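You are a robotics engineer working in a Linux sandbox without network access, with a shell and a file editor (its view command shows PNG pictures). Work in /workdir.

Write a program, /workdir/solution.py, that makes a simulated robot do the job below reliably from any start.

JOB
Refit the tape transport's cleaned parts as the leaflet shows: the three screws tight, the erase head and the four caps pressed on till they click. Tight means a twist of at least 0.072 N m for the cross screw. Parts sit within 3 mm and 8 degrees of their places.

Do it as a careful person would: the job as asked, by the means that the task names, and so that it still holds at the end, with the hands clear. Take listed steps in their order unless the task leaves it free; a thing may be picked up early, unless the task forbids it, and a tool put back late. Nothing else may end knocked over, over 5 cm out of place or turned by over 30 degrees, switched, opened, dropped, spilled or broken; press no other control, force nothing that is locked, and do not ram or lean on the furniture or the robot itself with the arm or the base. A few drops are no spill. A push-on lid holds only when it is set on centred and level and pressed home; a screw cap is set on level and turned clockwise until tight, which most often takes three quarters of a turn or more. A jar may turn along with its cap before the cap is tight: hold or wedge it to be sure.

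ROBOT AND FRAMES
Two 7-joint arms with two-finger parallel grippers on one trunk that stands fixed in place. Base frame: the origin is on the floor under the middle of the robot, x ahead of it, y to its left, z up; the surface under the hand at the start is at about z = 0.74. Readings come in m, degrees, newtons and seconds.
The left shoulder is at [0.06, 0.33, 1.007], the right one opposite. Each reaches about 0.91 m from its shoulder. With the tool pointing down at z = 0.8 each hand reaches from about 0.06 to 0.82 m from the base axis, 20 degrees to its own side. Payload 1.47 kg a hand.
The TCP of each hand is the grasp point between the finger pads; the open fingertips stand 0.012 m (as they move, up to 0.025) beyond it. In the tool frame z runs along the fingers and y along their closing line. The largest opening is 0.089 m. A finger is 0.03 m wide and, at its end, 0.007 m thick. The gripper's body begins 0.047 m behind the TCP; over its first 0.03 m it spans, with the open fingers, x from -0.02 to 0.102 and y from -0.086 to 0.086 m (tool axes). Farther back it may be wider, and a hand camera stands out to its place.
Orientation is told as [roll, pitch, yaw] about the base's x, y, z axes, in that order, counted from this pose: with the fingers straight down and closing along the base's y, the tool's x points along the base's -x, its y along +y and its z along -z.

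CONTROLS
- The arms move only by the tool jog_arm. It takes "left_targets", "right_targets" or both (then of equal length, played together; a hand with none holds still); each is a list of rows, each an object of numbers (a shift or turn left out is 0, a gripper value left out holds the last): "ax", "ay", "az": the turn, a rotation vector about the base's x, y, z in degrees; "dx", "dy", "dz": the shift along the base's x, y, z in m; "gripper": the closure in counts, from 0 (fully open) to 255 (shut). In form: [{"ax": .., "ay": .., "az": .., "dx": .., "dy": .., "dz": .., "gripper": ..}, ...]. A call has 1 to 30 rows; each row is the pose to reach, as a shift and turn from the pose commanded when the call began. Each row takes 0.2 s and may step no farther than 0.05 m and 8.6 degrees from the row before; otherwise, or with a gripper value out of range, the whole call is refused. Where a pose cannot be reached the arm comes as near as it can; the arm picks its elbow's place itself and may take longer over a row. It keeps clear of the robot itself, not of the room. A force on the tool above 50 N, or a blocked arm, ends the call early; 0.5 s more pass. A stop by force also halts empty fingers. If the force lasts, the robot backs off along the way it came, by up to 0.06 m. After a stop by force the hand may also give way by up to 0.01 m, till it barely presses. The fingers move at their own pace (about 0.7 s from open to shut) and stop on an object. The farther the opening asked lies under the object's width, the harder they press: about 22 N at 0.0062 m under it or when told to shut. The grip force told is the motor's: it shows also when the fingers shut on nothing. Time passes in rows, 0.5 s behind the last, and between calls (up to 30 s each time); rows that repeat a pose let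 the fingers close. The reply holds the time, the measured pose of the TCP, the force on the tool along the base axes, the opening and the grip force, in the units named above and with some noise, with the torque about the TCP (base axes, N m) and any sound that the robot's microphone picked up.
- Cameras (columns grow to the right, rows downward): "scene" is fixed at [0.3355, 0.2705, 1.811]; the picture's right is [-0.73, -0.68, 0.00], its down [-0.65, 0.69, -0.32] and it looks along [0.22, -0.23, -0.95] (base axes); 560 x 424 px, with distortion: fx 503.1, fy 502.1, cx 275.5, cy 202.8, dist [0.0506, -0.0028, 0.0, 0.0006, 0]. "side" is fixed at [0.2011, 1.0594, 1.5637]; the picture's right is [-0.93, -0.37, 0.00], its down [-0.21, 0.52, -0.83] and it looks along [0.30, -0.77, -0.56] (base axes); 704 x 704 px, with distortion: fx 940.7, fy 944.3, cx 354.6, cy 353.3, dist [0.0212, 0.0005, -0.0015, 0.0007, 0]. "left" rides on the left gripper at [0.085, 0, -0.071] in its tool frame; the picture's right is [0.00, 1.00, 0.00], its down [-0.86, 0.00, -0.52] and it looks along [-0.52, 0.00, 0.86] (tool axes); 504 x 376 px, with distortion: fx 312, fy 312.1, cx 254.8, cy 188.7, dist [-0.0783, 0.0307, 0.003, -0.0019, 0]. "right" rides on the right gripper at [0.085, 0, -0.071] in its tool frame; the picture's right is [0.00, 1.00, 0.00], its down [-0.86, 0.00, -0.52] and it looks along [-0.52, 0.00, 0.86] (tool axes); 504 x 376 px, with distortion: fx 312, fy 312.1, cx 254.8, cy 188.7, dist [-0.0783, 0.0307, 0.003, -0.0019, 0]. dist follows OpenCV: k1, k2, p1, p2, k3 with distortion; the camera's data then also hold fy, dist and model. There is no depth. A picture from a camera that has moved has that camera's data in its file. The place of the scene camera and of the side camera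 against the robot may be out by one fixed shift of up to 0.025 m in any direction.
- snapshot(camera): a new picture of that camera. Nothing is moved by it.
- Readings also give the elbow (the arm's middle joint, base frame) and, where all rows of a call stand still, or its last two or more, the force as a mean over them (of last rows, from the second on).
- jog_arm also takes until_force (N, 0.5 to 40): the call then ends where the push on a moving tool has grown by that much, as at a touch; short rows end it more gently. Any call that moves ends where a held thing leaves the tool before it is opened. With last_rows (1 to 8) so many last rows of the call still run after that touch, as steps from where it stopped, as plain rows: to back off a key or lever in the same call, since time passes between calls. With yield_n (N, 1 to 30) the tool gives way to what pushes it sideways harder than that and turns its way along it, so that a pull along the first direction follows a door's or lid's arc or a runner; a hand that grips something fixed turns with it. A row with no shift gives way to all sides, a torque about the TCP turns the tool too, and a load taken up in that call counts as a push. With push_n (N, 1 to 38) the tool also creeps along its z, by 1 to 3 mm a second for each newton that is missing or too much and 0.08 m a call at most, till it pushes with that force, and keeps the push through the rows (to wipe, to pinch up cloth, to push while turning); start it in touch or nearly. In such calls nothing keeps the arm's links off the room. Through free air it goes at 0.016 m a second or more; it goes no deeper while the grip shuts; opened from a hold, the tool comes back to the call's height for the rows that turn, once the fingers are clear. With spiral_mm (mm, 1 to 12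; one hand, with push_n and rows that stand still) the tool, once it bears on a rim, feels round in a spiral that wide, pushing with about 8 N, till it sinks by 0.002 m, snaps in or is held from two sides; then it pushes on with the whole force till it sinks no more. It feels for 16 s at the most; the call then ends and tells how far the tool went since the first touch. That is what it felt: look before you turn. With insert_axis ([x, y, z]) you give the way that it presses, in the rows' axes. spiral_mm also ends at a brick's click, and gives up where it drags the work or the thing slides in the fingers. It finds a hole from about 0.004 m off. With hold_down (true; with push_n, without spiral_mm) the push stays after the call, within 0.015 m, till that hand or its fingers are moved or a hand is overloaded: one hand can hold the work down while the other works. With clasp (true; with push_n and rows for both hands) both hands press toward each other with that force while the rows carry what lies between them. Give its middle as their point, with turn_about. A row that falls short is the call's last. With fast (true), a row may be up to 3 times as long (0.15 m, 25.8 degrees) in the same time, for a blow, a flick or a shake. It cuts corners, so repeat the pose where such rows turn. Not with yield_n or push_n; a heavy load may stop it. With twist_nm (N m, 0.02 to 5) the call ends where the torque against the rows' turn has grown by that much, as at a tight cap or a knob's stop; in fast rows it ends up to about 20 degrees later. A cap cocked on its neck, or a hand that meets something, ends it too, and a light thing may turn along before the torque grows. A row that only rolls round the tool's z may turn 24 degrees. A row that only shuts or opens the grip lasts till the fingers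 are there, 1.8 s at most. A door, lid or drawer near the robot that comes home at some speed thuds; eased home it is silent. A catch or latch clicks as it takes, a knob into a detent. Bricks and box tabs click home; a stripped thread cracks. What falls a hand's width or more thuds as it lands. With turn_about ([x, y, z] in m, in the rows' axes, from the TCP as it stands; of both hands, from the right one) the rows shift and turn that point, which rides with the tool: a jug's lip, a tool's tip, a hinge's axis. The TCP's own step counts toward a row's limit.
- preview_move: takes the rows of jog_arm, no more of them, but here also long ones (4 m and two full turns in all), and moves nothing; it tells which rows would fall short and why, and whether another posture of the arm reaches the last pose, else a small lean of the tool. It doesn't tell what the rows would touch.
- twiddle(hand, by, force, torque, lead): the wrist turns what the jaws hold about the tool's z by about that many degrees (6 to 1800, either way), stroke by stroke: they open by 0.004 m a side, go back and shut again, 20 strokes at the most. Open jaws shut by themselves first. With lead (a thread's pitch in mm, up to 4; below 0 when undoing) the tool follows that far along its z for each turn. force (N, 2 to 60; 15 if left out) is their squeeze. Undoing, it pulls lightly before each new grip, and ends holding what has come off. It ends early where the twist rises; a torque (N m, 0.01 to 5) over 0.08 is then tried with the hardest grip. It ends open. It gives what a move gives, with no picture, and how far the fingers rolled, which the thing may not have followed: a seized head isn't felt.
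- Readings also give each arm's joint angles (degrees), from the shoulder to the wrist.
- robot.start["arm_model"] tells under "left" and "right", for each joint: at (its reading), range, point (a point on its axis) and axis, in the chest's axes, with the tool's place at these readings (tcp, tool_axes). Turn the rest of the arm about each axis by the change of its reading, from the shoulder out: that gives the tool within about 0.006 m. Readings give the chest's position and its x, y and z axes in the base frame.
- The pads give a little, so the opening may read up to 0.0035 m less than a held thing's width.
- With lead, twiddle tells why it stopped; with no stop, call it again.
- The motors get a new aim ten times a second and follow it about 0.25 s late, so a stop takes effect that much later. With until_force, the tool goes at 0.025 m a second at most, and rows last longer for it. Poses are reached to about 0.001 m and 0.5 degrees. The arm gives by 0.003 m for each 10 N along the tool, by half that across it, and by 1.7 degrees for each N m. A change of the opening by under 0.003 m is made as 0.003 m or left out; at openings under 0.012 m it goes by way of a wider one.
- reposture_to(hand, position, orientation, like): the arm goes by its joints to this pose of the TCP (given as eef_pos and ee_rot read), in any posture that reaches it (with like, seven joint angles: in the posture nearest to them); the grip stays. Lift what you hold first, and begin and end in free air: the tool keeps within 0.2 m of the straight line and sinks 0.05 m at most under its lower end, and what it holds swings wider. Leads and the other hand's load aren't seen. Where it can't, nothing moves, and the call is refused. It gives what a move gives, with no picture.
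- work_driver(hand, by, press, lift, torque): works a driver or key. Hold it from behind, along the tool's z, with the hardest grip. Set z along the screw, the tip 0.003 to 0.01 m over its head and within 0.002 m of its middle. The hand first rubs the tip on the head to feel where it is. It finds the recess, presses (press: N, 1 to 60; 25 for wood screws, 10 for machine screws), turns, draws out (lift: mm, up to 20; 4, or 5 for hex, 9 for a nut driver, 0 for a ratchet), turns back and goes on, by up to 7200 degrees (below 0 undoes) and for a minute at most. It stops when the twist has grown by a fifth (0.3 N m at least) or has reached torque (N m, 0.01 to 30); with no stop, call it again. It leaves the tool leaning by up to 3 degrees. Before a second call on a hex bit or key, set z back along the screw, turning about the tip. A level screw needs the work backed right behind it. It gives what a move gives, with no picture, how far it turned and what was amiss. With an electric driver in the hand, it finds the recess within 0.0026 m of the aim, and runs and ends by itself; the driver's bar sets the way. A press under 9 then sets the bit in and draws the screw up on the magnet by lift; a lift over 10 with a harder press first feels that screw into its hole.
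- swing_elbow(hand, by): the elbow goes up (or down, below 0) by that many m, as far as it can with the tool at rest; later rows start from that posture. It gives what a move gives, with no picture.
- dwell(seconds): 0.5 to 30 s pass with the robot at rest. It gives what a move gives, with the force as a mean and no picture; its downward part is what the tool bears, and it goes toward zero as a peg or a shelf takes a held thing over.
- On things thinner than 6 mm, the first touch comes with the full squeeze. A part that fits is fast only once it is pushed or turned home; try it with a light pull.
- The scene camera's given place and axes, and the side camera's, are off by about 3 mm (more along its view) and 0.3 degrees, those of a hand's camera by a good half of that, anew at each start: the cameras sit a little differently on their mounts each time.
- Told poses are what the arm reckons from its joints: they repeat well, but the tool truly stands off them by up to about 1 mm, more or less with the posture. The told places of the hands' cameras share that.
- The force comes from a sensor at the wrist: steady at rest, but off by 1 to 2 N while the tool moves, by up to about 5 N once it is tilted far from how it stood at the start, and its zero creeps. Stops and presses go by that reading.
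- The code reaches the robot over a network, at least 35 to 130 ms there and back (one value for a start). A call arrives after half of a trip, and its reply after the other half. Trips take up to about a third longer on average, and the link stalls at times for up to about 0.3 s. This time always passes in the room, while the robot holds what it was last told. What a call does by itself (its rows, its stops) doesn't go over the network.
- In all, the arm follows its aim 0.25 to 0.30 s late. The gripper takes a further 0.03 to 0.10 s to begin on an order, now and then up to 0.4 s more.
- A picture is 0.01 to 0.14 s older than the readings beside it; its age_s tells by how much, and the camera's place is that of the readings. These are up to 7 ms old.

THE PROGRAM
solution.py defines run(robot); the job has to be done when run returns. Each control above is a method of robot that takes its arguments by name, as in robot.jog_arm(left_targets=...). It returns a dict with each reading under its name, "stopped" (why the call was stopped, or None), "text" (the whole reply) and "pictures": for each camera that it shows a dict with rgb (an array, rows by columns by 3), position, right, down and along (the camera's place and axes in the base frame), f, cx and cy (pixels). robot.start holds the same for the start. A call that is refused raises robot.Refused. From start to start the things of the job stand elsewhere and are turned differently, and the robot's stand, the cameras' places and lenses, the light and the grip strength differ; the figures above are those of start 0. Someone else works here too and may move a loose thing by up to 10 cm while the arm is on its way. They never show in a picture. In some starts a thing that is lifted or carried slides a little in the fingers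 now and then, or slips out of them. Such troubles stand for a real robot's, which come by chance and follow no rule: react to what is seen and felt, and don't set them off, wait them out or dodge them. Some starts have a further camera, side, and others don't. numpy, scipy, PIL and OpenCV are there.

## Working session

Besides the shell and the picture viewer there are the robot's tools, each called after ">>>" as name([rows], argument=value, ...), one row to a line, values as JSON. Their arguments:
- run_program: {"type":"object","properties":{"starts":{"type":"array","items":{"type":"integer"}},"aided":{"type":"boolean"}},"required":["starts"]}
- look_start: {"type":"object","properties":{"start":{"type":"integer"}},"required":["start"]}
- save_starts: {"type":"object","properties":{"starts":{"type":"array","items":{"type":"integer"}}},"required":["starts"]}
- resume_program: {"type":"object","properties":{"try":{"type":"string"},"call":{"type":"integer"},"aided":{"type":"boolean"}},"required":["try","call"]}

Start 0 reads:
t: 0.0
left_eef_pos: [0.4526, 0.0957, 1.0173]
left_ee_rot: [0.0, 0.0, 0.0]
left_contact_force: [0.0, 0.0, 0.0]
left_wrist_torque: [0.0, 0.0, 0.0]
left_width: 0.0888
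left_finger_force: 0.1
left_joint angles: [27.5, -3.9, 3.2, 113.0, 0.2, 70.9, -149.4]
left_elbow: [0.0871, 0.3129, 1.3029]
right_eef_pos: [0.5615, -0.2838, 1.0108]
right_ee_rot: [0.0, 0.0, 0.0]
right_contact_force: [0.0, 0.0, 0.0]
right_wrist_torque: [0.0, 0.0, 0.0]
right_width: 0.0888
right_finger_force: 0.1
right_joint angles: [113.5, -37.6, -87.4, 101.3, -38.0, 82.6, -147.5]
right_elbow: [0.1791, -0.471, 1.241]
chest position: [0.0, 0.0, 1.0069]
chest axes: [[1.0, 0.0004, 0.0], [-0.0004, 1.0, 0.0], [0.0, 0.0, 1.0]]
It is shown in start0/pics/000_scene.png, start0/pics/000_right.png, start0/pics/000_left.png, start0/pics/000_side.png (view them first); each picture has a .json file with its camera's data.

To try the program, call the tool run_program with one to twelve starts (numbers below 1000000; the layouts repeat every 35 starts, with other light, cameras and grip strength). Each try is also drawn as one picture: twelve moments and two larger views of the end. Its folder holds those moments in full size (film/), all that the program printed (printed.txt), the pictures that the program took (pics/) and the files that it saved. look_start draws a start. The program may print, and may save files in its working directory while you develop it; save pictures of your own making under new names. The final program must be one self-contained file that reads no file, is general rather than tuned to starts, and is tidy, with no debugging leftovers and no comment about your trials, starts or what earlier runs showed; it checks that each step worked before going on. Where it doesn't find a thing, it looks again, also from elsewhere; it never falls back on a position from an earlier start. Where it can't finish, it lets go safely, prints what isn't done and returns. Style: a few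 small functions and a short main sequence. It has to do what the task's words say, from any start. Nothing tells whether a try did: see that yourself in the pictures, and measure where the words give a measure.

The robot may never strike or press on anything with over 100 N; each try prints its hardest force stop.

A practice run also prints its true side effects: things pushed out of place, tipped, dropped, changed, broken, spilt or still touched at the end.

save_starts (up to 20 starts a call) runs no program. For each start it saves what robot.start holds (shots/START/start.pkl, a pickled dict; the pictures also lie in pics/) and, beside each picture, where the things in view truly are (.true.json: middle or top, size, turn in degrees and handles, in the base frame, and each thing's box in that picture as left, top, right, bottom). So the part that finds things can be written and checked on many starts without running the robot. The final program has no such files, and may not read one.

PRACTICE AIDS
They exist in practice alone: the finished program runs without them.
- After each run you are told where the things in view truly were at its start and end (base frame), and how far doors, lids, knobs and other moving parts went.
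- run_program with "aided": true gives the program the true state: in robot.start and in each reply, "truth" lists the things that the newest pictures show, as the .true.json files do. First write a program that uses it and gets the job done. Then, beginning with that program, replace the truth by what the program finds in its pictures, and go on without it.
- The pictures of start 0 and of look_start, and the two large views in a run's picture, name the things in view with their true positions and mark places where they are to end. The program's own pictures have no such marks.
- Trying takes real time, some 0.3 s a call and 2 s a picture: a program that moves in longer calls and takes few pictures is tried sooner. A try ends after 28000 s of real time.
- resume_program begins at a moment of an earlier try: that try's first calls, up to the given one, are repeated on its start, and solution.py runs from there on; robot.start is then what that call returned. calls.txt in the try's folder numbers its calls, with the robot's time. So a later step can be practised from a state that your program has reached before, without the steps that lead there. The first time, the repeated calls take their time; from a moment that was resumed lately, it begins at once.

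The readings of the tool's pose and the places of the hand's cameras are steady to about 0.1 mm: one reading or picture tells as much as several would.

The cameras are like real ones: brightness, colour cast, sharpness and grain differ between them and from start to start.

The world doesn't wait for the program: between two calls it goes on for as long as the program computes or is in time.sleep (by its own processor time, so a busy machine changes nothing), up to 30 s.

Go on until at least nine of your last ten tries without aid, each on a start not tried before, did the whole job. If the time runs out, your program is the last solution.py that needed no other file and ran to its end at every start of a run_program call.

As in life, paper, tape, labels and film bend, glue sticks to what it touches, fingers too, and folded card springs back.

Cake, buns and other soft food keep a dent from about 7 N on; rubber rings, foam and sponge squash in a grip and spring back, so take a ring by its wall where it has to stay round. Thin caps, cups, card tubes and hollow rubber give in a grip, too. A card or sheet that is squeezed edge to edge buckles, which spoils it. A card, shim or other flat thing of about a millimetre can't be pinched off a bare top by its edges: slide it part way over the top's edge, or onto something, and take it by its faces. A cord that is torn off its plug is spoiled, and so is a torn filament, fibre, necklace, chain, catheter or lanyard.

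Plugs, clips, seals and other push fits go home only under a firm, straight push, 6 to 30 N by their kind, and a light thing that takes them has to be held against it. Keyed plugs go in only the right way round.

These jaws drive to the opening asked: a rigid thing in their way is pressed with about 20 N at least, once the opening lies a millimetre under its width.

```bash
cd /workdir; ls -laR . | head -50; cat start0/pics/*.json; nproc; free -g; python3 -V
```

```text
.:
total 16
drwxr-xr-x  4 agent agent 4096 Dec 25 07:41 .
drwxr-xr-x 22 root  root  4096 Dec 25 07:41 ..
drwxr-xr-x  2 agent agent 4096 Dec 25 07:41 pics
drwxr-xr-x  3 agent agent 4096 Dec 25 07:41 start0

./pics:
total 8
drwxr-xr-x 2 agent agent 4096 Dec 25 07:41 .
drwxr-xr-x 4 agent agent 4096 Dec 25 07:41 ..

./start0:
total 12
drwxr-xr-x 3 agent agent 4096 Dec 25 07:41 .
drwxr-xr-x 4 agent agent 4096 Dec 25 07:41 ..
drwxr-xr-x 2 agent agent 4096 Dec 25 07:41 pics

./start0/pics:
total 1600
drwxr-xr-x 2 agent agent   4096 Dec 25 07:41 .
drwxr-xr-x 3 agent agent   4096 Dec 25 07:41 ..
-rw-r--r-- 1 agent agent    271 Jan  1  1970 000_left.json
-rw-r--r-- 1 agent agent 262534 Jan  1  1970 000_left.png
-rw-r--r-- 1 agent agent    273 Jan  1  1970 000_right.json
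-rw-r--r-- 1 agent agent 238620 Jan  1  1970 000_right.png
-rw-r--r-- 1 agent agent    269 Jan  1  1970 000_scene.json
-rw-r--r-- 1 agent agent 357220 Jan  1  1970 000_scene.png
-rw-r--r-- 1 agent agent    274 Jan  1  1970 000_side.json
-rw-r--r-- 1 agent agent 743379 Jan  1  1970 000_side.png
{"position": [0.3666, 0.0953, 1.088], "right": [0.0007, 1.0, 0.0015], "down": [0.8556, -0.0013, 0.5177], "along": [0.5177, 0.001, -0.8556], "f": 312.0, "cx": 254.8, "cy": 188.7, "fy": 312.1, "dist": [-0.0783, 0.0307, 0.003, -0.0019, 0], "model": "radial", "age_s": 0.024}{"position": [0.477, -0.2837, 1.0817], "right": [0.0003, 1.0, 0.0006], "down": [0.8553, -0.0005, 0.5182], "along": [0.5182, 0.0005, -0.8553], "f": 312.0, "cx": 254.8, "cy": 188.7, "fy": 312.1, "dist": [-0.0783, 0.0307, 0.003, -0.0019, 0], "model": "radial", "age_s": 0.025}{"position": [0.3355, 0.2705, 1.811], "right": [-0.7313, -0.682, 0.0], "down": [-0.6462, 0.6929, -0.32], "along": [0.2182, -0.234, -0.9474], "f": 503.1, "cx": 275.5, "cy": 202.8, "fy": 502.1, "dist": [0.0506, -0.0028, 0.0, 0.0006, 0], "model": "radial", "age_s": 0.033}{"position": [0.2011, 1.0594, 1.5637], "right": [-0.93, -0.3676, 0.0], "down": [-0.2056, 0.5201, -0.829], "along": [0.3047, -0.7709, -0.5593], "f": 940.7, "cx": 354.6, "cy": 353.3, "fy": 944.3, "dist": [0.0212, 0.0005, -0.0015, 0.0007, 0], "model": "radial", "age_s": 0.044}2
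               total        used        free      shared  buff/cache   available
Mem:               3           0           3           0           0           3
Swap:              0           0           0
Python 3.13.15
```

View /workdir/start0/pics/000_scene.png

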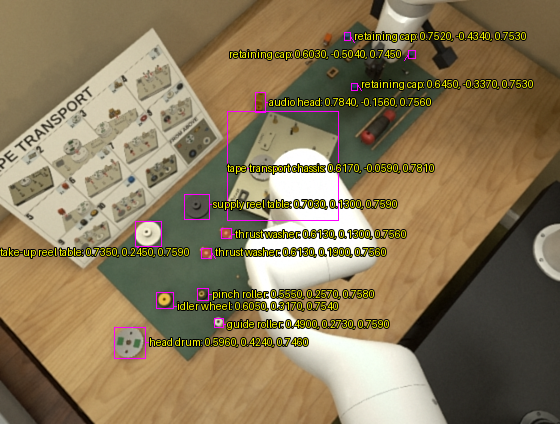

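View /workdir/start0/pics/000_right.png

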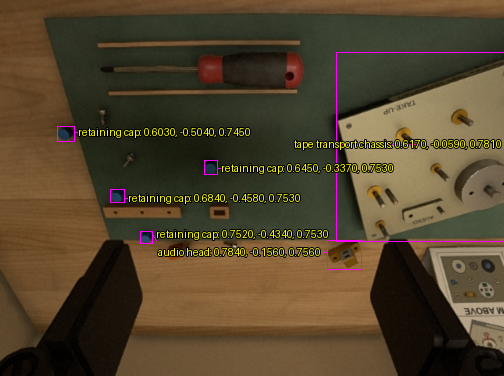

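View /workdir/start0/pics/000_left.png

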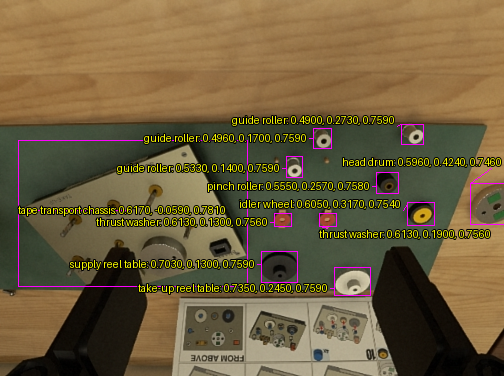

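View /workdir/start0/pics/000_side.png

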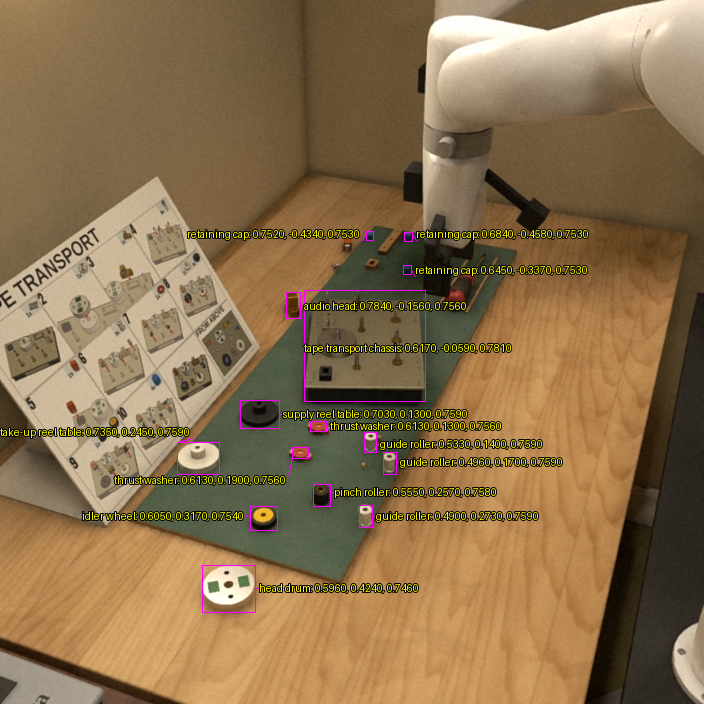

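>>> save_starts(starts=[0,1,2,3,4,5,6,7,8,9,10,11,12,13,14,15,16,17,18,19])

```text
shots/0: start.pkl, pics/000_scene.true.json, pics/000_right.true.json, pics/000_left.true.json, pics/000_side.true.json
shots/1: start.pkl, pics/000_scene.true.json, pics/000_right.true.json, pics/000_left.true.json, pics/000_side.true.json
shots/2: start.pkl, pics/000_scene.true.json, pics/000_right.true.json, pics/000_left.true.json, pics/000_side.true.json
shots/3: start.pkl, pics/000_scene.true.json, pics/000_right.true.json, pics/000_left.true.json, pics/000_side.true.json
shots/4: start.pkl, pics/000_scene.true.json, pics/000_right.true.json, pics/000_left.true.json, pics/000_side.true.json
shots/5: start.pkl, pics/000_scene.true.json, pics/000_right.true.json, pics/000_left.true.json, pics/000_side.true.json
shots/6: start.pkl, pics/000_scene.true.json, pics/000_right.true.json, pics/000_left.true.json, pics/000_side.true.json
shots/7: start.pkl, pics/000_scene.true.json, pics/000_right.true.json, pics/000_left.true.json, pics/000_side.true.json
shots/8: start.pkl, pics/000_scene.true.json, pics/000_right.true.json, pics/000_left.true.json, pics/000_side.true.json
shots/9: start.pkl, pics/000_scene.true.json, pics/000_right.true.json, pics/000_left.true.json, pics/000_side.true.json
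shots/10: start.pkl, pics/000_scene.true.json, pics/000_right.true.json, pics/000_left.true.json, pics/000_side.true.json
shots/11: start.pkl, pics/000_scene.true.json, pics/000_right.true.json, pics/000_left.true.json, pics/000_side.true.json
shots/12: start.pkl, pics/000_scene.true.json, pics/000_right.true.json, pics/000_left.true.json, pics/000_side.true.json
shots/13: start.pkl, pics/000_scene.true.json, pics/000_right.true.json, pics/000_left.true.json, pics/000_side.true.json
shots/14: start.pkl, pics/000_scene.true.json, pics/000_right.true.json, pics/000_left.true.json, pics/000_side.true.json
shots/15: start.pkl, pics/000_scene.true.json, pics/000_right.true.json, pics/000_left.true.json, pics/000_side.true.json
shots/16: start.pkl, pics/000_scene.true.json, pics/000_right.true.json, pics/000_left.true.json, pics/000_side.true.json
shots/17: start.pkl, pics/000_scene.true.json, pics/000_right.true.json, pics/000_left.true.json, pics/000_side.true.json
shots/18: start.pkl, pics/000_scene.true.json, pics/000_right.true.json, pics/000_left.true.json, pics/000_side.true.json
shots/19: start.pkl, pics/000_scene.true.json, pics/000_right.true.json, pics/000_left.true.json, pics/000_side.true.json
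```

```bash
cd /workdir; ls -R shots/0; for f in shots/0/pics/*.true.json; do echo $f; cat $f; echo; done; python3 -c "
import pickle
d=pickle.load(open('shots/0/start.pkl','rb'))
for k,v in d.items():
    if k=='pictures':
        for c,p in v.items(): print(c,{kk:(vv if kk!='rgb' else vv.shape) for kk,vv in p.items()})
    else: print(k,':',v)
"
```

```text
shots/0:
pics
start.pkl

shots/0/pics:
000_left.json
000_left.png
000_left.true.json
000_right.json
000_right.png
000_right.true.json
000_scene.json
000_scene.png
000_scene.true.json
000_side.json
000_side.png
000_side.true.json
shots/0/pics/000_left.true.json
{"time_s": 0.0, "things": [{"name": "tape transport chassis", "centre": [0.617, -0.059, 0.781], "size": [0.24, 0.17, 0.066], "yaw": -69.0, "tilt": 0, "foot_top_z": [0.748, 0.813], "box": [18, 140, 247, 286]}, {"name": "thrust washer", "centre": [0.613, 0.13, 0.756], "size": [0.022, 0.022, 0.002], "yaw": -90.0, "tilt": 0, "foot_top_z": [0.755, 0.757], "box": [274, 213, 291, 226]}, {"name": "supply reel table", "centre": [0.703, 0.13, 0.759], "size": [0.054, 0.054, 0.022], "yaw": -90.0, "tilt": 0, "foot_top_z": [0.748, 0.77], "box": [261, 251, 297, 282]}, {"name": "thrust washer", "centre": [0.613, 0.19, 0.756], "size": [0.022, 0.022, 0.002], "yaw": -90.0, "tilt": 0, "foot_top_z": [0.755, 0.757], "box": [319, 213, 336, 226]}, {"name": "take-up reel table", "centre": [0.735, 0.245, 0.759], "size": [0.054, 0.054, 0.022], "yaw": -172.0, "tilt": 0, "foot_top_z": [0.748, 0.77], "box": [334, 267, 370, 295]}, {"name": "idler wheel", "centre": [0.605, 0.317, 0.754], "size": [0.032, 0.032, 0.012], "yaw": -103.0, "tilt": 0, "foot_top_z": [0.748, 0.76], "box": [407, 202, 434, 225]}, {"name": "pinch roller", "centre": [0.555, 0.257, 0.758], "size": [0.021, 0.021, 0.02], "yaw":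 -121.0, "tilt": 0, "foot_top_z": [0.748, 0.768], "box": [376, 172, 398, 193]}, {"name": "guide roller", "centre": [0.496, 0.17, 0.759], "size": [0.016, 0.016, 0.022], "yaw": 86.0, "tilt": 0, "foot_top_z": [0.748, 0.77], "box": [313, 128, 331, 148]}, {"name": "guide roller", "centre": [0.533, 0.14, 0.759], "size": [0.016, 0.016, 0.022], "yaw": -141.0, "tilt": 0, "foot_top_z": [0.748, 0.77], "box": [286, 156, 302, 177]}, {"name": "guide roller", "centre": [0.49, 0.273, 0.759], "size": [0.016, 0.016, 0.022], "yaw": 42.0, "tilt": 0, "foot_top_z": [0.748, 0.77], "box": [401, 124, 423, 144]}, {"name": "head drum", "centre": [0.596, 0.424, 0.746], "size": [0.058, 0.058, 0.012], "yaw": 125.0, "tilt": 0, "foot_top_z": [0.74, 0.752], "box": [470, 183, 513, 224]}, {"name": "audio head", "centre": [0.784, -0.156, 0.756], "size": [0.046, 0.016, 0.032], "yaw": -55.0, "tilt": 0, "foot_top_z": [0.74, 0.772]}, {"name": "retaining cap", "centre": [0.684, -0.458, 0.753], "size": [0.014, 0.014, 0.011], "yaw": 41.0, "tilt": 0, "foot_top_z": [0.748, 0.759]}, {"name": "retaining cap", "centre": [0.752, -0.434, 0.753], "size": [0.014, 0.014, 0.011], "yaw": -28.0, "tilt": 0, "foot_top_z": [0.748, 0.759]}, {"name": "retaining cap", "centre": [0.645, -0.337, 0.753], "size": [0.014, 0.014, 0.011], "yaw": 158.0, "tilt": 0, "foot_top_z": [0.748, 0.759]}, {"name": "retaining cap", "centre": [0.603, -0.504, 0.745], "size": [0.014, 0.014, 0.011], "yaw": -23.0, "tilt": 0, "foot_top_z": [0.74, 0.751]}]}
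shots/0/pics/000_right.true.json
{"time_s": 0.0, "things": [{"name": "tape transport chassis", "centre": [0.617, -0.059, 0.781], "size": [0.24, 0.17, 0.066], "yaw": -69.0, "tilt": 0, "foot_top_z": [0.748, 0.813], "box": [336, 52, 513, 241]}, {"name": "thrust washer", "centre": [0.613, 0.13, 0.756], "size": [0.022, 0.022, 0.002], "yaw": -90.0, "tilt": 0, "foot_top_z": [0.755, 0.757]}, {"name": "supply reel table", "centre": [0.703, 0.13, 0.759], "size": [0.054, 0.054, 0.022], "yaw": -90.0, "tilt": 0, "foot_top_z": [0.748, 0.77]}, {"name": "thrust washer", "centre": [0.613, 0.19, 0.756], "size": [0.022, 0.022, 0.002], "yaw": -90.0, "tilt": 0, "foot_top_z": [0.755, 0.757]}, {"name": "take-up reel table", "centre": [0.735, 0.245, 0.759], "size": [0.054, 0.054, 0.022], "yaw": -172.0, "tilt": 0, "foot_top_z": [0.748, 0.77]}, {"name": "idler wheel", "centre": [0.605, 0.317, 0.754], "size": [0.032, 0.032, 0.012], "yaw": -103.0, "tilt": 0, "foot_top_z": [0.748, 0.76]}, {"name": "pinch roller", "centre": [0.555, 0.257, 0.758], "size": [0.021, 0.021, 0.02], "yaw": -121.0, "tilt": 0, "foot_top_z": [0.748, 0.768]}, {"name": "guide roller", "centre": [0.496, 0.17, 0.759], "size": [0.016, 0.016, 0.022], "yaw": 86.0, "tilt": 0, "foot_top_z": [0.748, 0.77]}, {"name": "guide roller", "centre": [0.533, 0.14, 0.759], "size": [0.016, 0.016, 0.022], "yaw": -141.0, "tilt": 0, "foot_top_z": [0.748, 0.77]}, {"name": "guide roller", "centre": [0.49, 0.273, 0.759], "size": [0.016, 0.016, 0.022], "yaw": 42.0, "tilt": 0, "foot_top_z": [0.748, 0.77]}, {"name": "head drum", "centre": [0.596, 0.424, 0.746], "size": [0.058, 0.058, 0.012], "yaw": 125.0, "tilt": 0, "foot_top_z": [0.74, 0.752]}, {"name": "audio head", "centre": [0.784, -0.156, 0.756], "size": [0.046, 0.016, 0.032], "yaw": -55.0, "tilt": 0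, "foot_top_z": [0.74, 0.772], "box": [327, 240, 361, 269]}, {"name": "retaining cap", "centre": [0.684, -0.458, 0.753], "size": [0.014, 0.014, 0.011], "yaw": 41.0, "tilt": 0, "foot_top_z": [0.748, 0.759], "box": [110, 189, 124, 202]}, {"name": "retaining cap", "centre": [0.752, -0.434, 0.753], "size": [0.014, 0.014, 0.011], "yaw": -28.0, "tilt": 0, "foot_top_z": [0.748, 0.759], "box": [140, 231, 152, 243]}, {"name": "retaining cap", "centre": [0.645, -0.337, 0.753], "size": [0.014, 0.014, 0.011], "yaw": 158.0, "tilt": 0, "foot_top_z": [0.748, 0.759], "box": [204, 160, 217, 174]}, {"name": "retaining cap", "centre": [0.603, -0.504, 0.745], "size": [0.014, 0.014, 0.011], "yaw": -23.0, "tilt": 0, "foot_top_z": [0.74, 0.751], "box": [57, 126, 74, 141]}]}
shots/0/pics/000_scene.true.json
{"time_s": 0.0, "things": [{"name": "tape transport chassis", "centre": [0.617, -0.059, 0.781], "size": [0.24, 0.17, 0.066], "yaw": -69.0, "tilt": 0, "foot_top_z": [0.748, 0.813], "box": [227, 111, 338, 220]}, {"name": "thrust washer", "centre": [0.613, 0.13, 0.756], "size": [0.022, 0.022, 0.002], "yaw": -90.0, "tilt": 0, "foot_top_z": [0.755, 0.757], "box": [221, 228, 231, 238]}, {"name": "supply reel table", "centre": [0.703, 0.13, 0.759], "size": [0.054, 0.054, 0.022], "yaw": -90.0, "tilt": 0, "foot_top_z": [0.748, 0.77], "box": [184, 194, 209, 219]}, {"name": "thrust washer", "centre": [0.613, 0.19, 0.756], "size": [0.022, 0.022, 0.002], "yaw": -90.0, "tilt": 0, "foot_top_z": [0.755, 0.757], "box": [201, 248, 211, 258]}, {"name": "take-up reel table", "centre": [0.735, 0.245, 0.759], "size": [0.054, 0.054, 0.022], "yaw": -172.0, "tilt": 0, "foot_top_z": [0.748, 0.77], "box": [135, 221, 161, 246]}, {"name": "idler wheel", "centre": [0.605, 0.317, 0.754], "size": [0.032, 0.032, 0.012], "yaw":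 -103.0, "tilt": 0, "foot_top_z": [0.748, 0.76], "box": [156, 292, 173, 308]}, {"name": "pinch roller", "centre": [0.555, 0.257, 0.758], "size": [0.021, 0.021, 0.02], "yaw": -121.0, "tilt": 0, "foot_top_z": [0.748, 0.768], "box": [197, 288, 208, 300]}, {"name": "guide roller", "centre": [0.496, 0.17, 0.759], "size": [0.016, 0.016, 0.022], "yaw": 86.0, "tilt": 0, "foot_top_z": [0.748, 0.77]}, {"name": "guide roller", "centre": [0.533, 0.14, 0.759], "size": [0.016, 0.016, 0.022], "yaw": -141.0, "tilt": 0, "foot_top_z": [0.748, 0.77]}, {"name": "guide roller", "centre": [0.49, 0.273, 0.759], "size": [0.016, 0.016, 0.022], "yaw": 42.0, "tilt": 0, "foot_top_z": [0.748, 0.77], "box": [214, 318, 223, 327]}, {"name": "head drum", "centre": [0.596, 0.424, 0.746], "size": [0.058, 0.058, 0.012], "yaw": 125.0, "tilt": 0, "foot_top_z": [0.74, 0.752], "box": [114, 327, 145, 358]}, {"name": "audio head", "centre": [0.784, -0.156, 0.756], "size": [0.046, 0.016, 0.032], "yaw": -55.0, "tilt": 0, "foot_top_z": [0.74, 0.772], "box": [255, 92, 265, 112]}, {"name": "retaining cap", "centre": [0.684, -0.458, 0.753], "size": [0.014, 0.014, 0.011], "yaw": 41.0, "tilt": 0, "foot_top_z": [0.748, 0.759]}, {"name": "retaining cap", "centre": [0.752, -0.434, 0.753], "size": [0.014, 0.014, 0.011], "yaw": -28.0, "tilt": 0, "foot_top_z": [0.748, 0.759], "box": [344, 32, 350, 40]}, {"name": "retaining cap", "centre": [0.645, -0.337, 0.753], "size": [0.014, 0.014, 0.011], "yaw": 158.0, "tilt": 0, "foot_top_z": [0.748, 0.759], "box": [351, 83, 357, 90]}, {"name": "retaining cap", "centre": [0.603, -0.504, 0.745], "size": [0.014, 0.014, 0.011], "yaw": -23.0, "tilt": 0, "foot_top_z": [0.74, 0.751], "box": [408, 50, 415, 58]}]}
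shots/0/pics/000_side.true.json
{"time_s": 0.0, "things": [{"name": "tape transport chassis", "centre": [0.617, -0.059, 0.781], "size": [0.24, 0.17, 0.066], "yaw": -69.0, "tilt": 0, "foot_top_z": [0.748, 0.813], "box": [304, 290, 425, 401]}, {"name": "thrust washer", "centre": [0.613, 0.13, 0.756], "size": [0.022, 0.022, 0.002], "yaw": -90.0, "tilt": 0, "foot_top_z": [0.755, 0.757], "box": [310, 421, 326, 431]}, {"name": "supply reel table", "centre": [0.703, 0.13, 0.759], "size": [0.054, 0.054, 0.022], "yaw": -90.0, "tilt": 0, "foot_top_z": [0.748, 0.77], "box": [240, 400, 279, 428]}, {"name": "thrust washer", "centre": [0.613, 0.19, 0.756], "size": [0.022, 0.022, 0.002], "yaw": -90.0, "tilt": 0, "foot_top_z": [0.755, 0.757], "box": [292, 447, 308, 458]}, {"name": "take-up reel table", "centre": [0.735, 0.245, 0.759], "size": [0.054, 0.054, 0.022], "yaw": -172.0, "tilt": 0, "foot_top_z": [0.748, 0.77], "box": [177, 442, 219, 474]}, {"name": "idler wheel", "centre": [0.605, 0.317, 0.754], "size": [0.032, 0.032, 0.012], "yaw": -103.0, "tilt": 0, "foot_top_z": [0.748, 0.76], "box": [250, 506, 277, 530]}, {"name": "pinch roller", "centre": [0.555, 0.257, 0.758], "size": [0.021, 0.021, 0.02], "yaw": -121.0, "tilt": 0, "foot_top_z": [0.748, 0.768], "box": [313, 484, 330, 506]}, {"name": "guide roller", "centre": [0.496, 0.17, 0.759], "size": [0.016, 0.016, 0.022], "yaw": 86.0, "tilt": 0, "foot_top_z": [0.748, 0.77], "box": [383, 452, 396, 474]}, {"name": "guide roller", "centre": [0.533, 0.14, 0.759], "size": [0.016, 0.016, 0.022], "yaw": -141.0, "tilt": 0, "foot_top_z": [0.748, 0.77], "box": [364, 432, 376, 452]}, {"name": "guide roller", "centre": [0.49, 0.273, 0.759], "size": [0.016, 0.016, 0.022], "yaw": 42.0, "tilt": 0, "foot_top_z": [0.748, 0.77], "box": [359, 505, 372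, 527]}, {"name": "head drum", "centre": [0.596, 0.424, 0.746], "size": [0.058, 0.058, 0.012], "yaw": 125.0, "tilt": 0, "foot_top_z": [0.74, 0.752], "box": [202, 565, 255, 612]}, {"name": "audio head", "centre": [0.784, -0.156, 0.756], "size": [0.046, 0.016, 0.032], "yaw": -55.0, "tilt": 0, "foot_top_z": [0.74, 0.772], "box": [286, 292, 300, 318]}, {"name": "retaining cap", "centre": [0.684, -0.458, 0.753], "size": [0.014, 0.014, 0.011], "yaw": 41.0, "tilt": 0, "foot_top_z": [0.748, 0.759], "box": [404, 232, 412, 241]}, {"name": "retaining cap", "centre": [0.752, -0.434, 0.753], "size": [0.014, 0.014, 0.011], "yaw": -28.0, "tilt": 0, "foot_top_z": [0.748, 0.759], "box": [366, 231, 373, 240]}, {"name": "retaining cap", "centre": [0.645, -0.337, 0.753], "size": [0.014, 0.014, 0.011], "yaw": 158.0, "tilt": 0, "foot_top_z": [0.748, 0.759], "box": [403, 265, 411, 274]}, {"name": "retaining cap", "centre": [0.603, -0.504, 0.745], "size": [0.014, 0.014, 0.011], "yaw": -23.0, "tilt": 0, "foot_top_z": [0.74, 0.751]}]}
stopped : None
text : t: 0.0
left_eef_pos: [0.4526, 0.0957, 1.0173]
left_ee_rot: [0.0, 0.0, 0.0]
left_contact_force: [0.0, 0.0, 0.0]
left_wrist_torque: [0.0, 0.0, 0.0]
left_width: 0.0888
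left_finger_force: 0.1
left_joint angles: [27.5, -3.9, 3.2, 113.0, 0.2, 70.9, -149.4]
left_elbow: [0.0871, 0.3129, 1.3029]
right_eef_pos: [0.5615, -0.2838, 1.0108]
right_ee_rot: [0.0, 0.0, 0.0]
right_contact_force: [0.0, 0.0, 0.0]
right_wrist_torque: [0.0, 0.0, 0.0]
right_width: 0.0888
right_finger_force: 0.1
right_joint angles: [113.5, -37.6, -87.4, 101.3, -38.0, 82.6, -147.5]
right_elbow: [0.1791, -0.471, 1.241]
chest position: [0.0, 0.0, 1.0069]
chest axes: [[1.0, 0.0004, 0.0], [-0.0004, 1.0, 0.0], [0.0, 0.0, 1.0]]
t : 0.0
left_eef_pos : [0.4526, 0.0957, 1.0173]
left_ee_rot : [0.0, 0.0, 0.0]
left_contact_force : [0.0, 0.0, 0.0]
left_wrist_torque : [0.0, 0.0, 0.0]
left_width : 0.0888
left_finger_force : 0.1
left_joint angles : [27.5, -3.9, 3.2, 113.0, 0.2, 70.9, -149.4]
left_elbow : [0.0871, 0.3129, 1.3029]
right_eef_pos : [0.5615, -0.2838, 1.0108]
right_ee_rot : [0.0, 0.0, 0.0]
right_contact_force : [0.0, 0.0, 0.0]
right_wrist_torque : [0.0, 0.0, 0.0]
right_width : 0.0888
right_finger_force : 0.1
right_joint angles : [113.5, -37.6, -87.4, 101.3, -38.0, 82.6, -147.5]
right_elbow : [0.1791, -0.471, 1.241]
chest position : [0.0, 0.0, 1.0069]
chest axes : [[1.0, 0.0004, 0.0], [-0.0004, 1.0, 0.0], [0.0, 0.0, 1.0]]
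scene {'position': array([0.3355, 0.2705, 1.811 ]), 'right': array([-0.7313, -0.682 ,  0.    ]), 'down': array([-0.6462,  0.6929, -0.32  ]), 'along': array([ 0.2182, -0.234 , -0.9474]), 'f': 503.1, 'cx': 275.5, 'cy': 202.8, 'fy': 502.1, 'dist': array([ 0.0506, -0.0028,  0.    ,  0.0006,  0.    ]), 'model': 'radial', 'age_s': 0.033, 'rgb': (424, 560, 3)}
right {'position': array([ 0.477 , -0.2837,  1.0817]), 'right': array([3.e-04, 1.e+00, 6.e-04]), 'down': array([ 8.553e-01, -5.000e-04,  5.182e-01]), 'along': array([ 5.182e-01,  5.000e-04, -8.553e-01]), 'f': 312.0, 'cx': 254.8, 'cy': 188.7, 'fy': 312.1, 'dist': array([-0.0783,  0.0307,  0.003 , -0.0019,  0.    ]), 'model': 'radial', 'age_s': 0.025, 'rgb': (376, 504, 3)}
left {'position': array([0.3666, 0.0953, 1.088 ]), 'right': array([7.0e-04, 1.0e+00, 1.5e-03]), 'down': array([ 0.8556, -0.0013,  0.5177]), 'along': array([ 0.5177,  0.001 , -0.8556]), 'f': 312.0, 'cx': 254.8, 'cy': 188.7, 'fy': 312.1, 'dist': array([-0.0783,  0.0307,  0.003 , -0.0019,  0.    ]), 'model': 'radial', 'age_s': 0.024, 'rgb': (376, 504, 3)}
side {'position': array([0.2011, 1.0594, 1.5637]), 'right': array([-0.93  , -0.3676,  0.    ]), 'down': array([-0.2056,  0.5201, -0.829 ]), 'along': array([ 0.3047, -0.7709, -0.5593]), 'f': 940.7, 'cx': 354.6, 'cy': 353.3, 'fy': 944.3, 'dist': array([ 0.0212,  0.0005, -0.0015,  0.0007,  0.    ]), 'model': 'radial', 'age_s': 0.044, 'rgb': (704, 704, 3)}
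arm_model : {'left': {'at': [27.53, -3.93, 3.21, 113.0, 0.22, 70.94, -149.39], 'range': [[-175.0, 175.0], [-116.0, 118.0], [-175.0, 175.0], [-3.0, 181.0], [-175.0, 175.0], [-95.0, 178.0], [-175.0, 175.0]], 'point': [[0.06, 0.33, 0.0], [0.06, 0.33, 0.0], [0.0422, 0.3393, 0.2923], [0.0872, 0.3125, 0.2959], [0.3873, 0.1343, 0.2572], [0.3873, 0.1343, 0.2572], [0.4526, 0.0956, 0.1602]], 'axis': [[0.0, 0.0, -1.0], [0.4623, 0.8867, 0.0], [0.0608, -0.0317, -0.9976], [0.511, 0.8596, 0.0038], [-0.813, 0.4819, 0.3268], [0.51, 0.8602, 0.0003], [0.0001, -0.0004, 1.0]], 'slides': [False, False, False, False, False, False, False], 'tcp': [0.4526, 0.0956, 0.0104], 'tool_axes': [[-1.0, 0.0009, 0.0001], [0.0009, 1.0, 0.0004], [-0.0001, 0.0004, -1.0]]}, 'right': {'at': [113.52, -37.6, -87.37, 101.3, -37.95, 82.64, -147.46], 'range': [[-175.0, 175.0], [-116.0, 118.0], [-175.0, 175.0], [-3.0, 181.0], [-175.0, 175.0], [-95.0, 178.0], [-175.0, 175.0]], 'point': [[0.06, -0.33, 0.0], [0.06, -0.33, 0.0], [0.1314, -0.4939, 0.2321], [0.1787, -0.4713, 0.2336], [0.4973, -0.3246, 0.2505], [0.4973, -0.3246, 0.2505], [0.5614, -0.2837, 0.1535]], 'axis': [[0.0, 0.0, 1.0], [-0.9169, -0.3991, 0.0], [0.2435, -0.5595, 0.7923], [-0.3579, 0.7074, 0.6096], [0.8363, 0.5332, -0.1278], [-0.5377, 0.8432, -0.0005], [0.0006, -0.0003, -1.0]], 'slides': [False, False, False, False, False, False, False], 'tcp': [0.5615, -0.2838, 0.0037], 'tool_axes': [[-1.0, 0.0002, -0.0006], [0.0002, 1.0, -0.0002], [0.0006, -0.0003, -1.0]]}}
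```

>>> save_starts(starts=[20,21,22,23,24,25,26,27,28,29,30,31,32,33,34])

```text
shots/20: start.pkl, pics/000_scene.true.json, pics/000_right.true.json, pics/000_left.true.json, pics/000_side.true.json
shots/21: start.pkl, pics/000_scene.true.json, pics/000_right.true.json, pics/000_left.true.json, pics/000_side.true.json
shots/22: start.pkl, pics/000_scene.true.json, pics/000_right.true.json, pics/000_left.true.json, pics/000_side.true.json
shots/23: start.pkl, pics/000_scene.true.json, pics/000_right.true.json, pics/000_left.true.json, pics/000_side.true.json
shots/24: start.pkl, pics/000_scene.true.json, pics/000_right.true.json, pics/000_left.true.json, pics/000_side.true.json
shots/25: start.pkl, pics/000_scene.true.json, pics/000_right.true.json, pics/000_left.true.json, pics/000_side.true.json
shots/26: start.pkl, pics/000_scene.true.json, pics/000_right.true.json, pics/000_left.true.json, pics/000_side.true.json
shots/27: start.pkl, pics/000_scene.true.json, pics/000_right.true.json, pics/000_left.true.json, pics/000_side.true.json
shots/28: start.pkl, pics/000_scene.true.json, pics/000_right.true.json, pics/000_left.true.json, pics/000_side.true.json
shots/29: start.pkl, pics/000_scene.true.json, pics/000_right.true.json, pics/000_left.true.json, pics/000_side.true.json
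shots/30: start.pkl, pics/000_scene.true.json, pics/000_right.true.json, pics/000_left.true.json, pics/000_side.true.json
shots/31: start.pkl, pics/000_scene.true.json, pics/000_right.true.json, pics/000_left.true.json, pics/000_side.true.json
shots/32: start.pkl, pics/000_scene.true.json, pics/000_right.true.json, pics/000_left.true.json, pics/000_side.true.json
shots/33: start.pkl, pics/000_scene.true.json, pics/000_right.true.json, pics/000_left.true.json, pics/000_side.true.json
shots/34: start.pkl, pics/000_scene.true.json, pics/000_right.true.json, pics/000_left.true.json, pics/000_side.true.json
```

```bash
cd /workdir; mkdir -p tools v; cat > tools/mont.py <<'E'
import sys,cv2,numpy as np
def mont(files,out,cols=3,scale=1.0,crop=None):
    ims=[]
    for f in files:
        im=cv2.imread(f) if isinstance(f,str) else f
        if im is None: continue
        if crop: im=im[crop[1]:crop[3],crop[0]:crop[2]]
        im=cv2.resize(im,None,fx=scale,fy=scale,interpolation=cv2.INTER_CUBIC if scale>1 else cv2.INTER_AREA)
        if isinstance(f,str): cv2.putText(im,'/'.join(f.split('/')[-3:])[-34:],(3,12),0,0.4,(0,255,255),1)
        ims.append(im)
    h=max(i.shape[0] for i in ims);w=max(i.shape[1] for i in ims)
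    rows=(len(ims)+cols-1)//cols
    M=np.zeros((rows*h,cols*w,3),np.uint8)
    for k,i in enumerate(ims): M[k//cols*h:k//cols*h+i.shape[0],k%cols*w:k%cols*w+i.shape[1]]=i
    cv2.imwrite(out,M)
if __name__=='__main__':
    mont(sys.argv[4:],sys.argv[1],int(sys.argv[2]),float(sys.argv[3]))
E
python3 tools/mont.py v/a.png 3 1 shots/{0,1,2,3,4,5,6,7,8}/pics/000_scene.png
python3 tools/mont.py v/b.png 1 2.2 shots/0/pics/000_side.png
```

```text
(no output)
```

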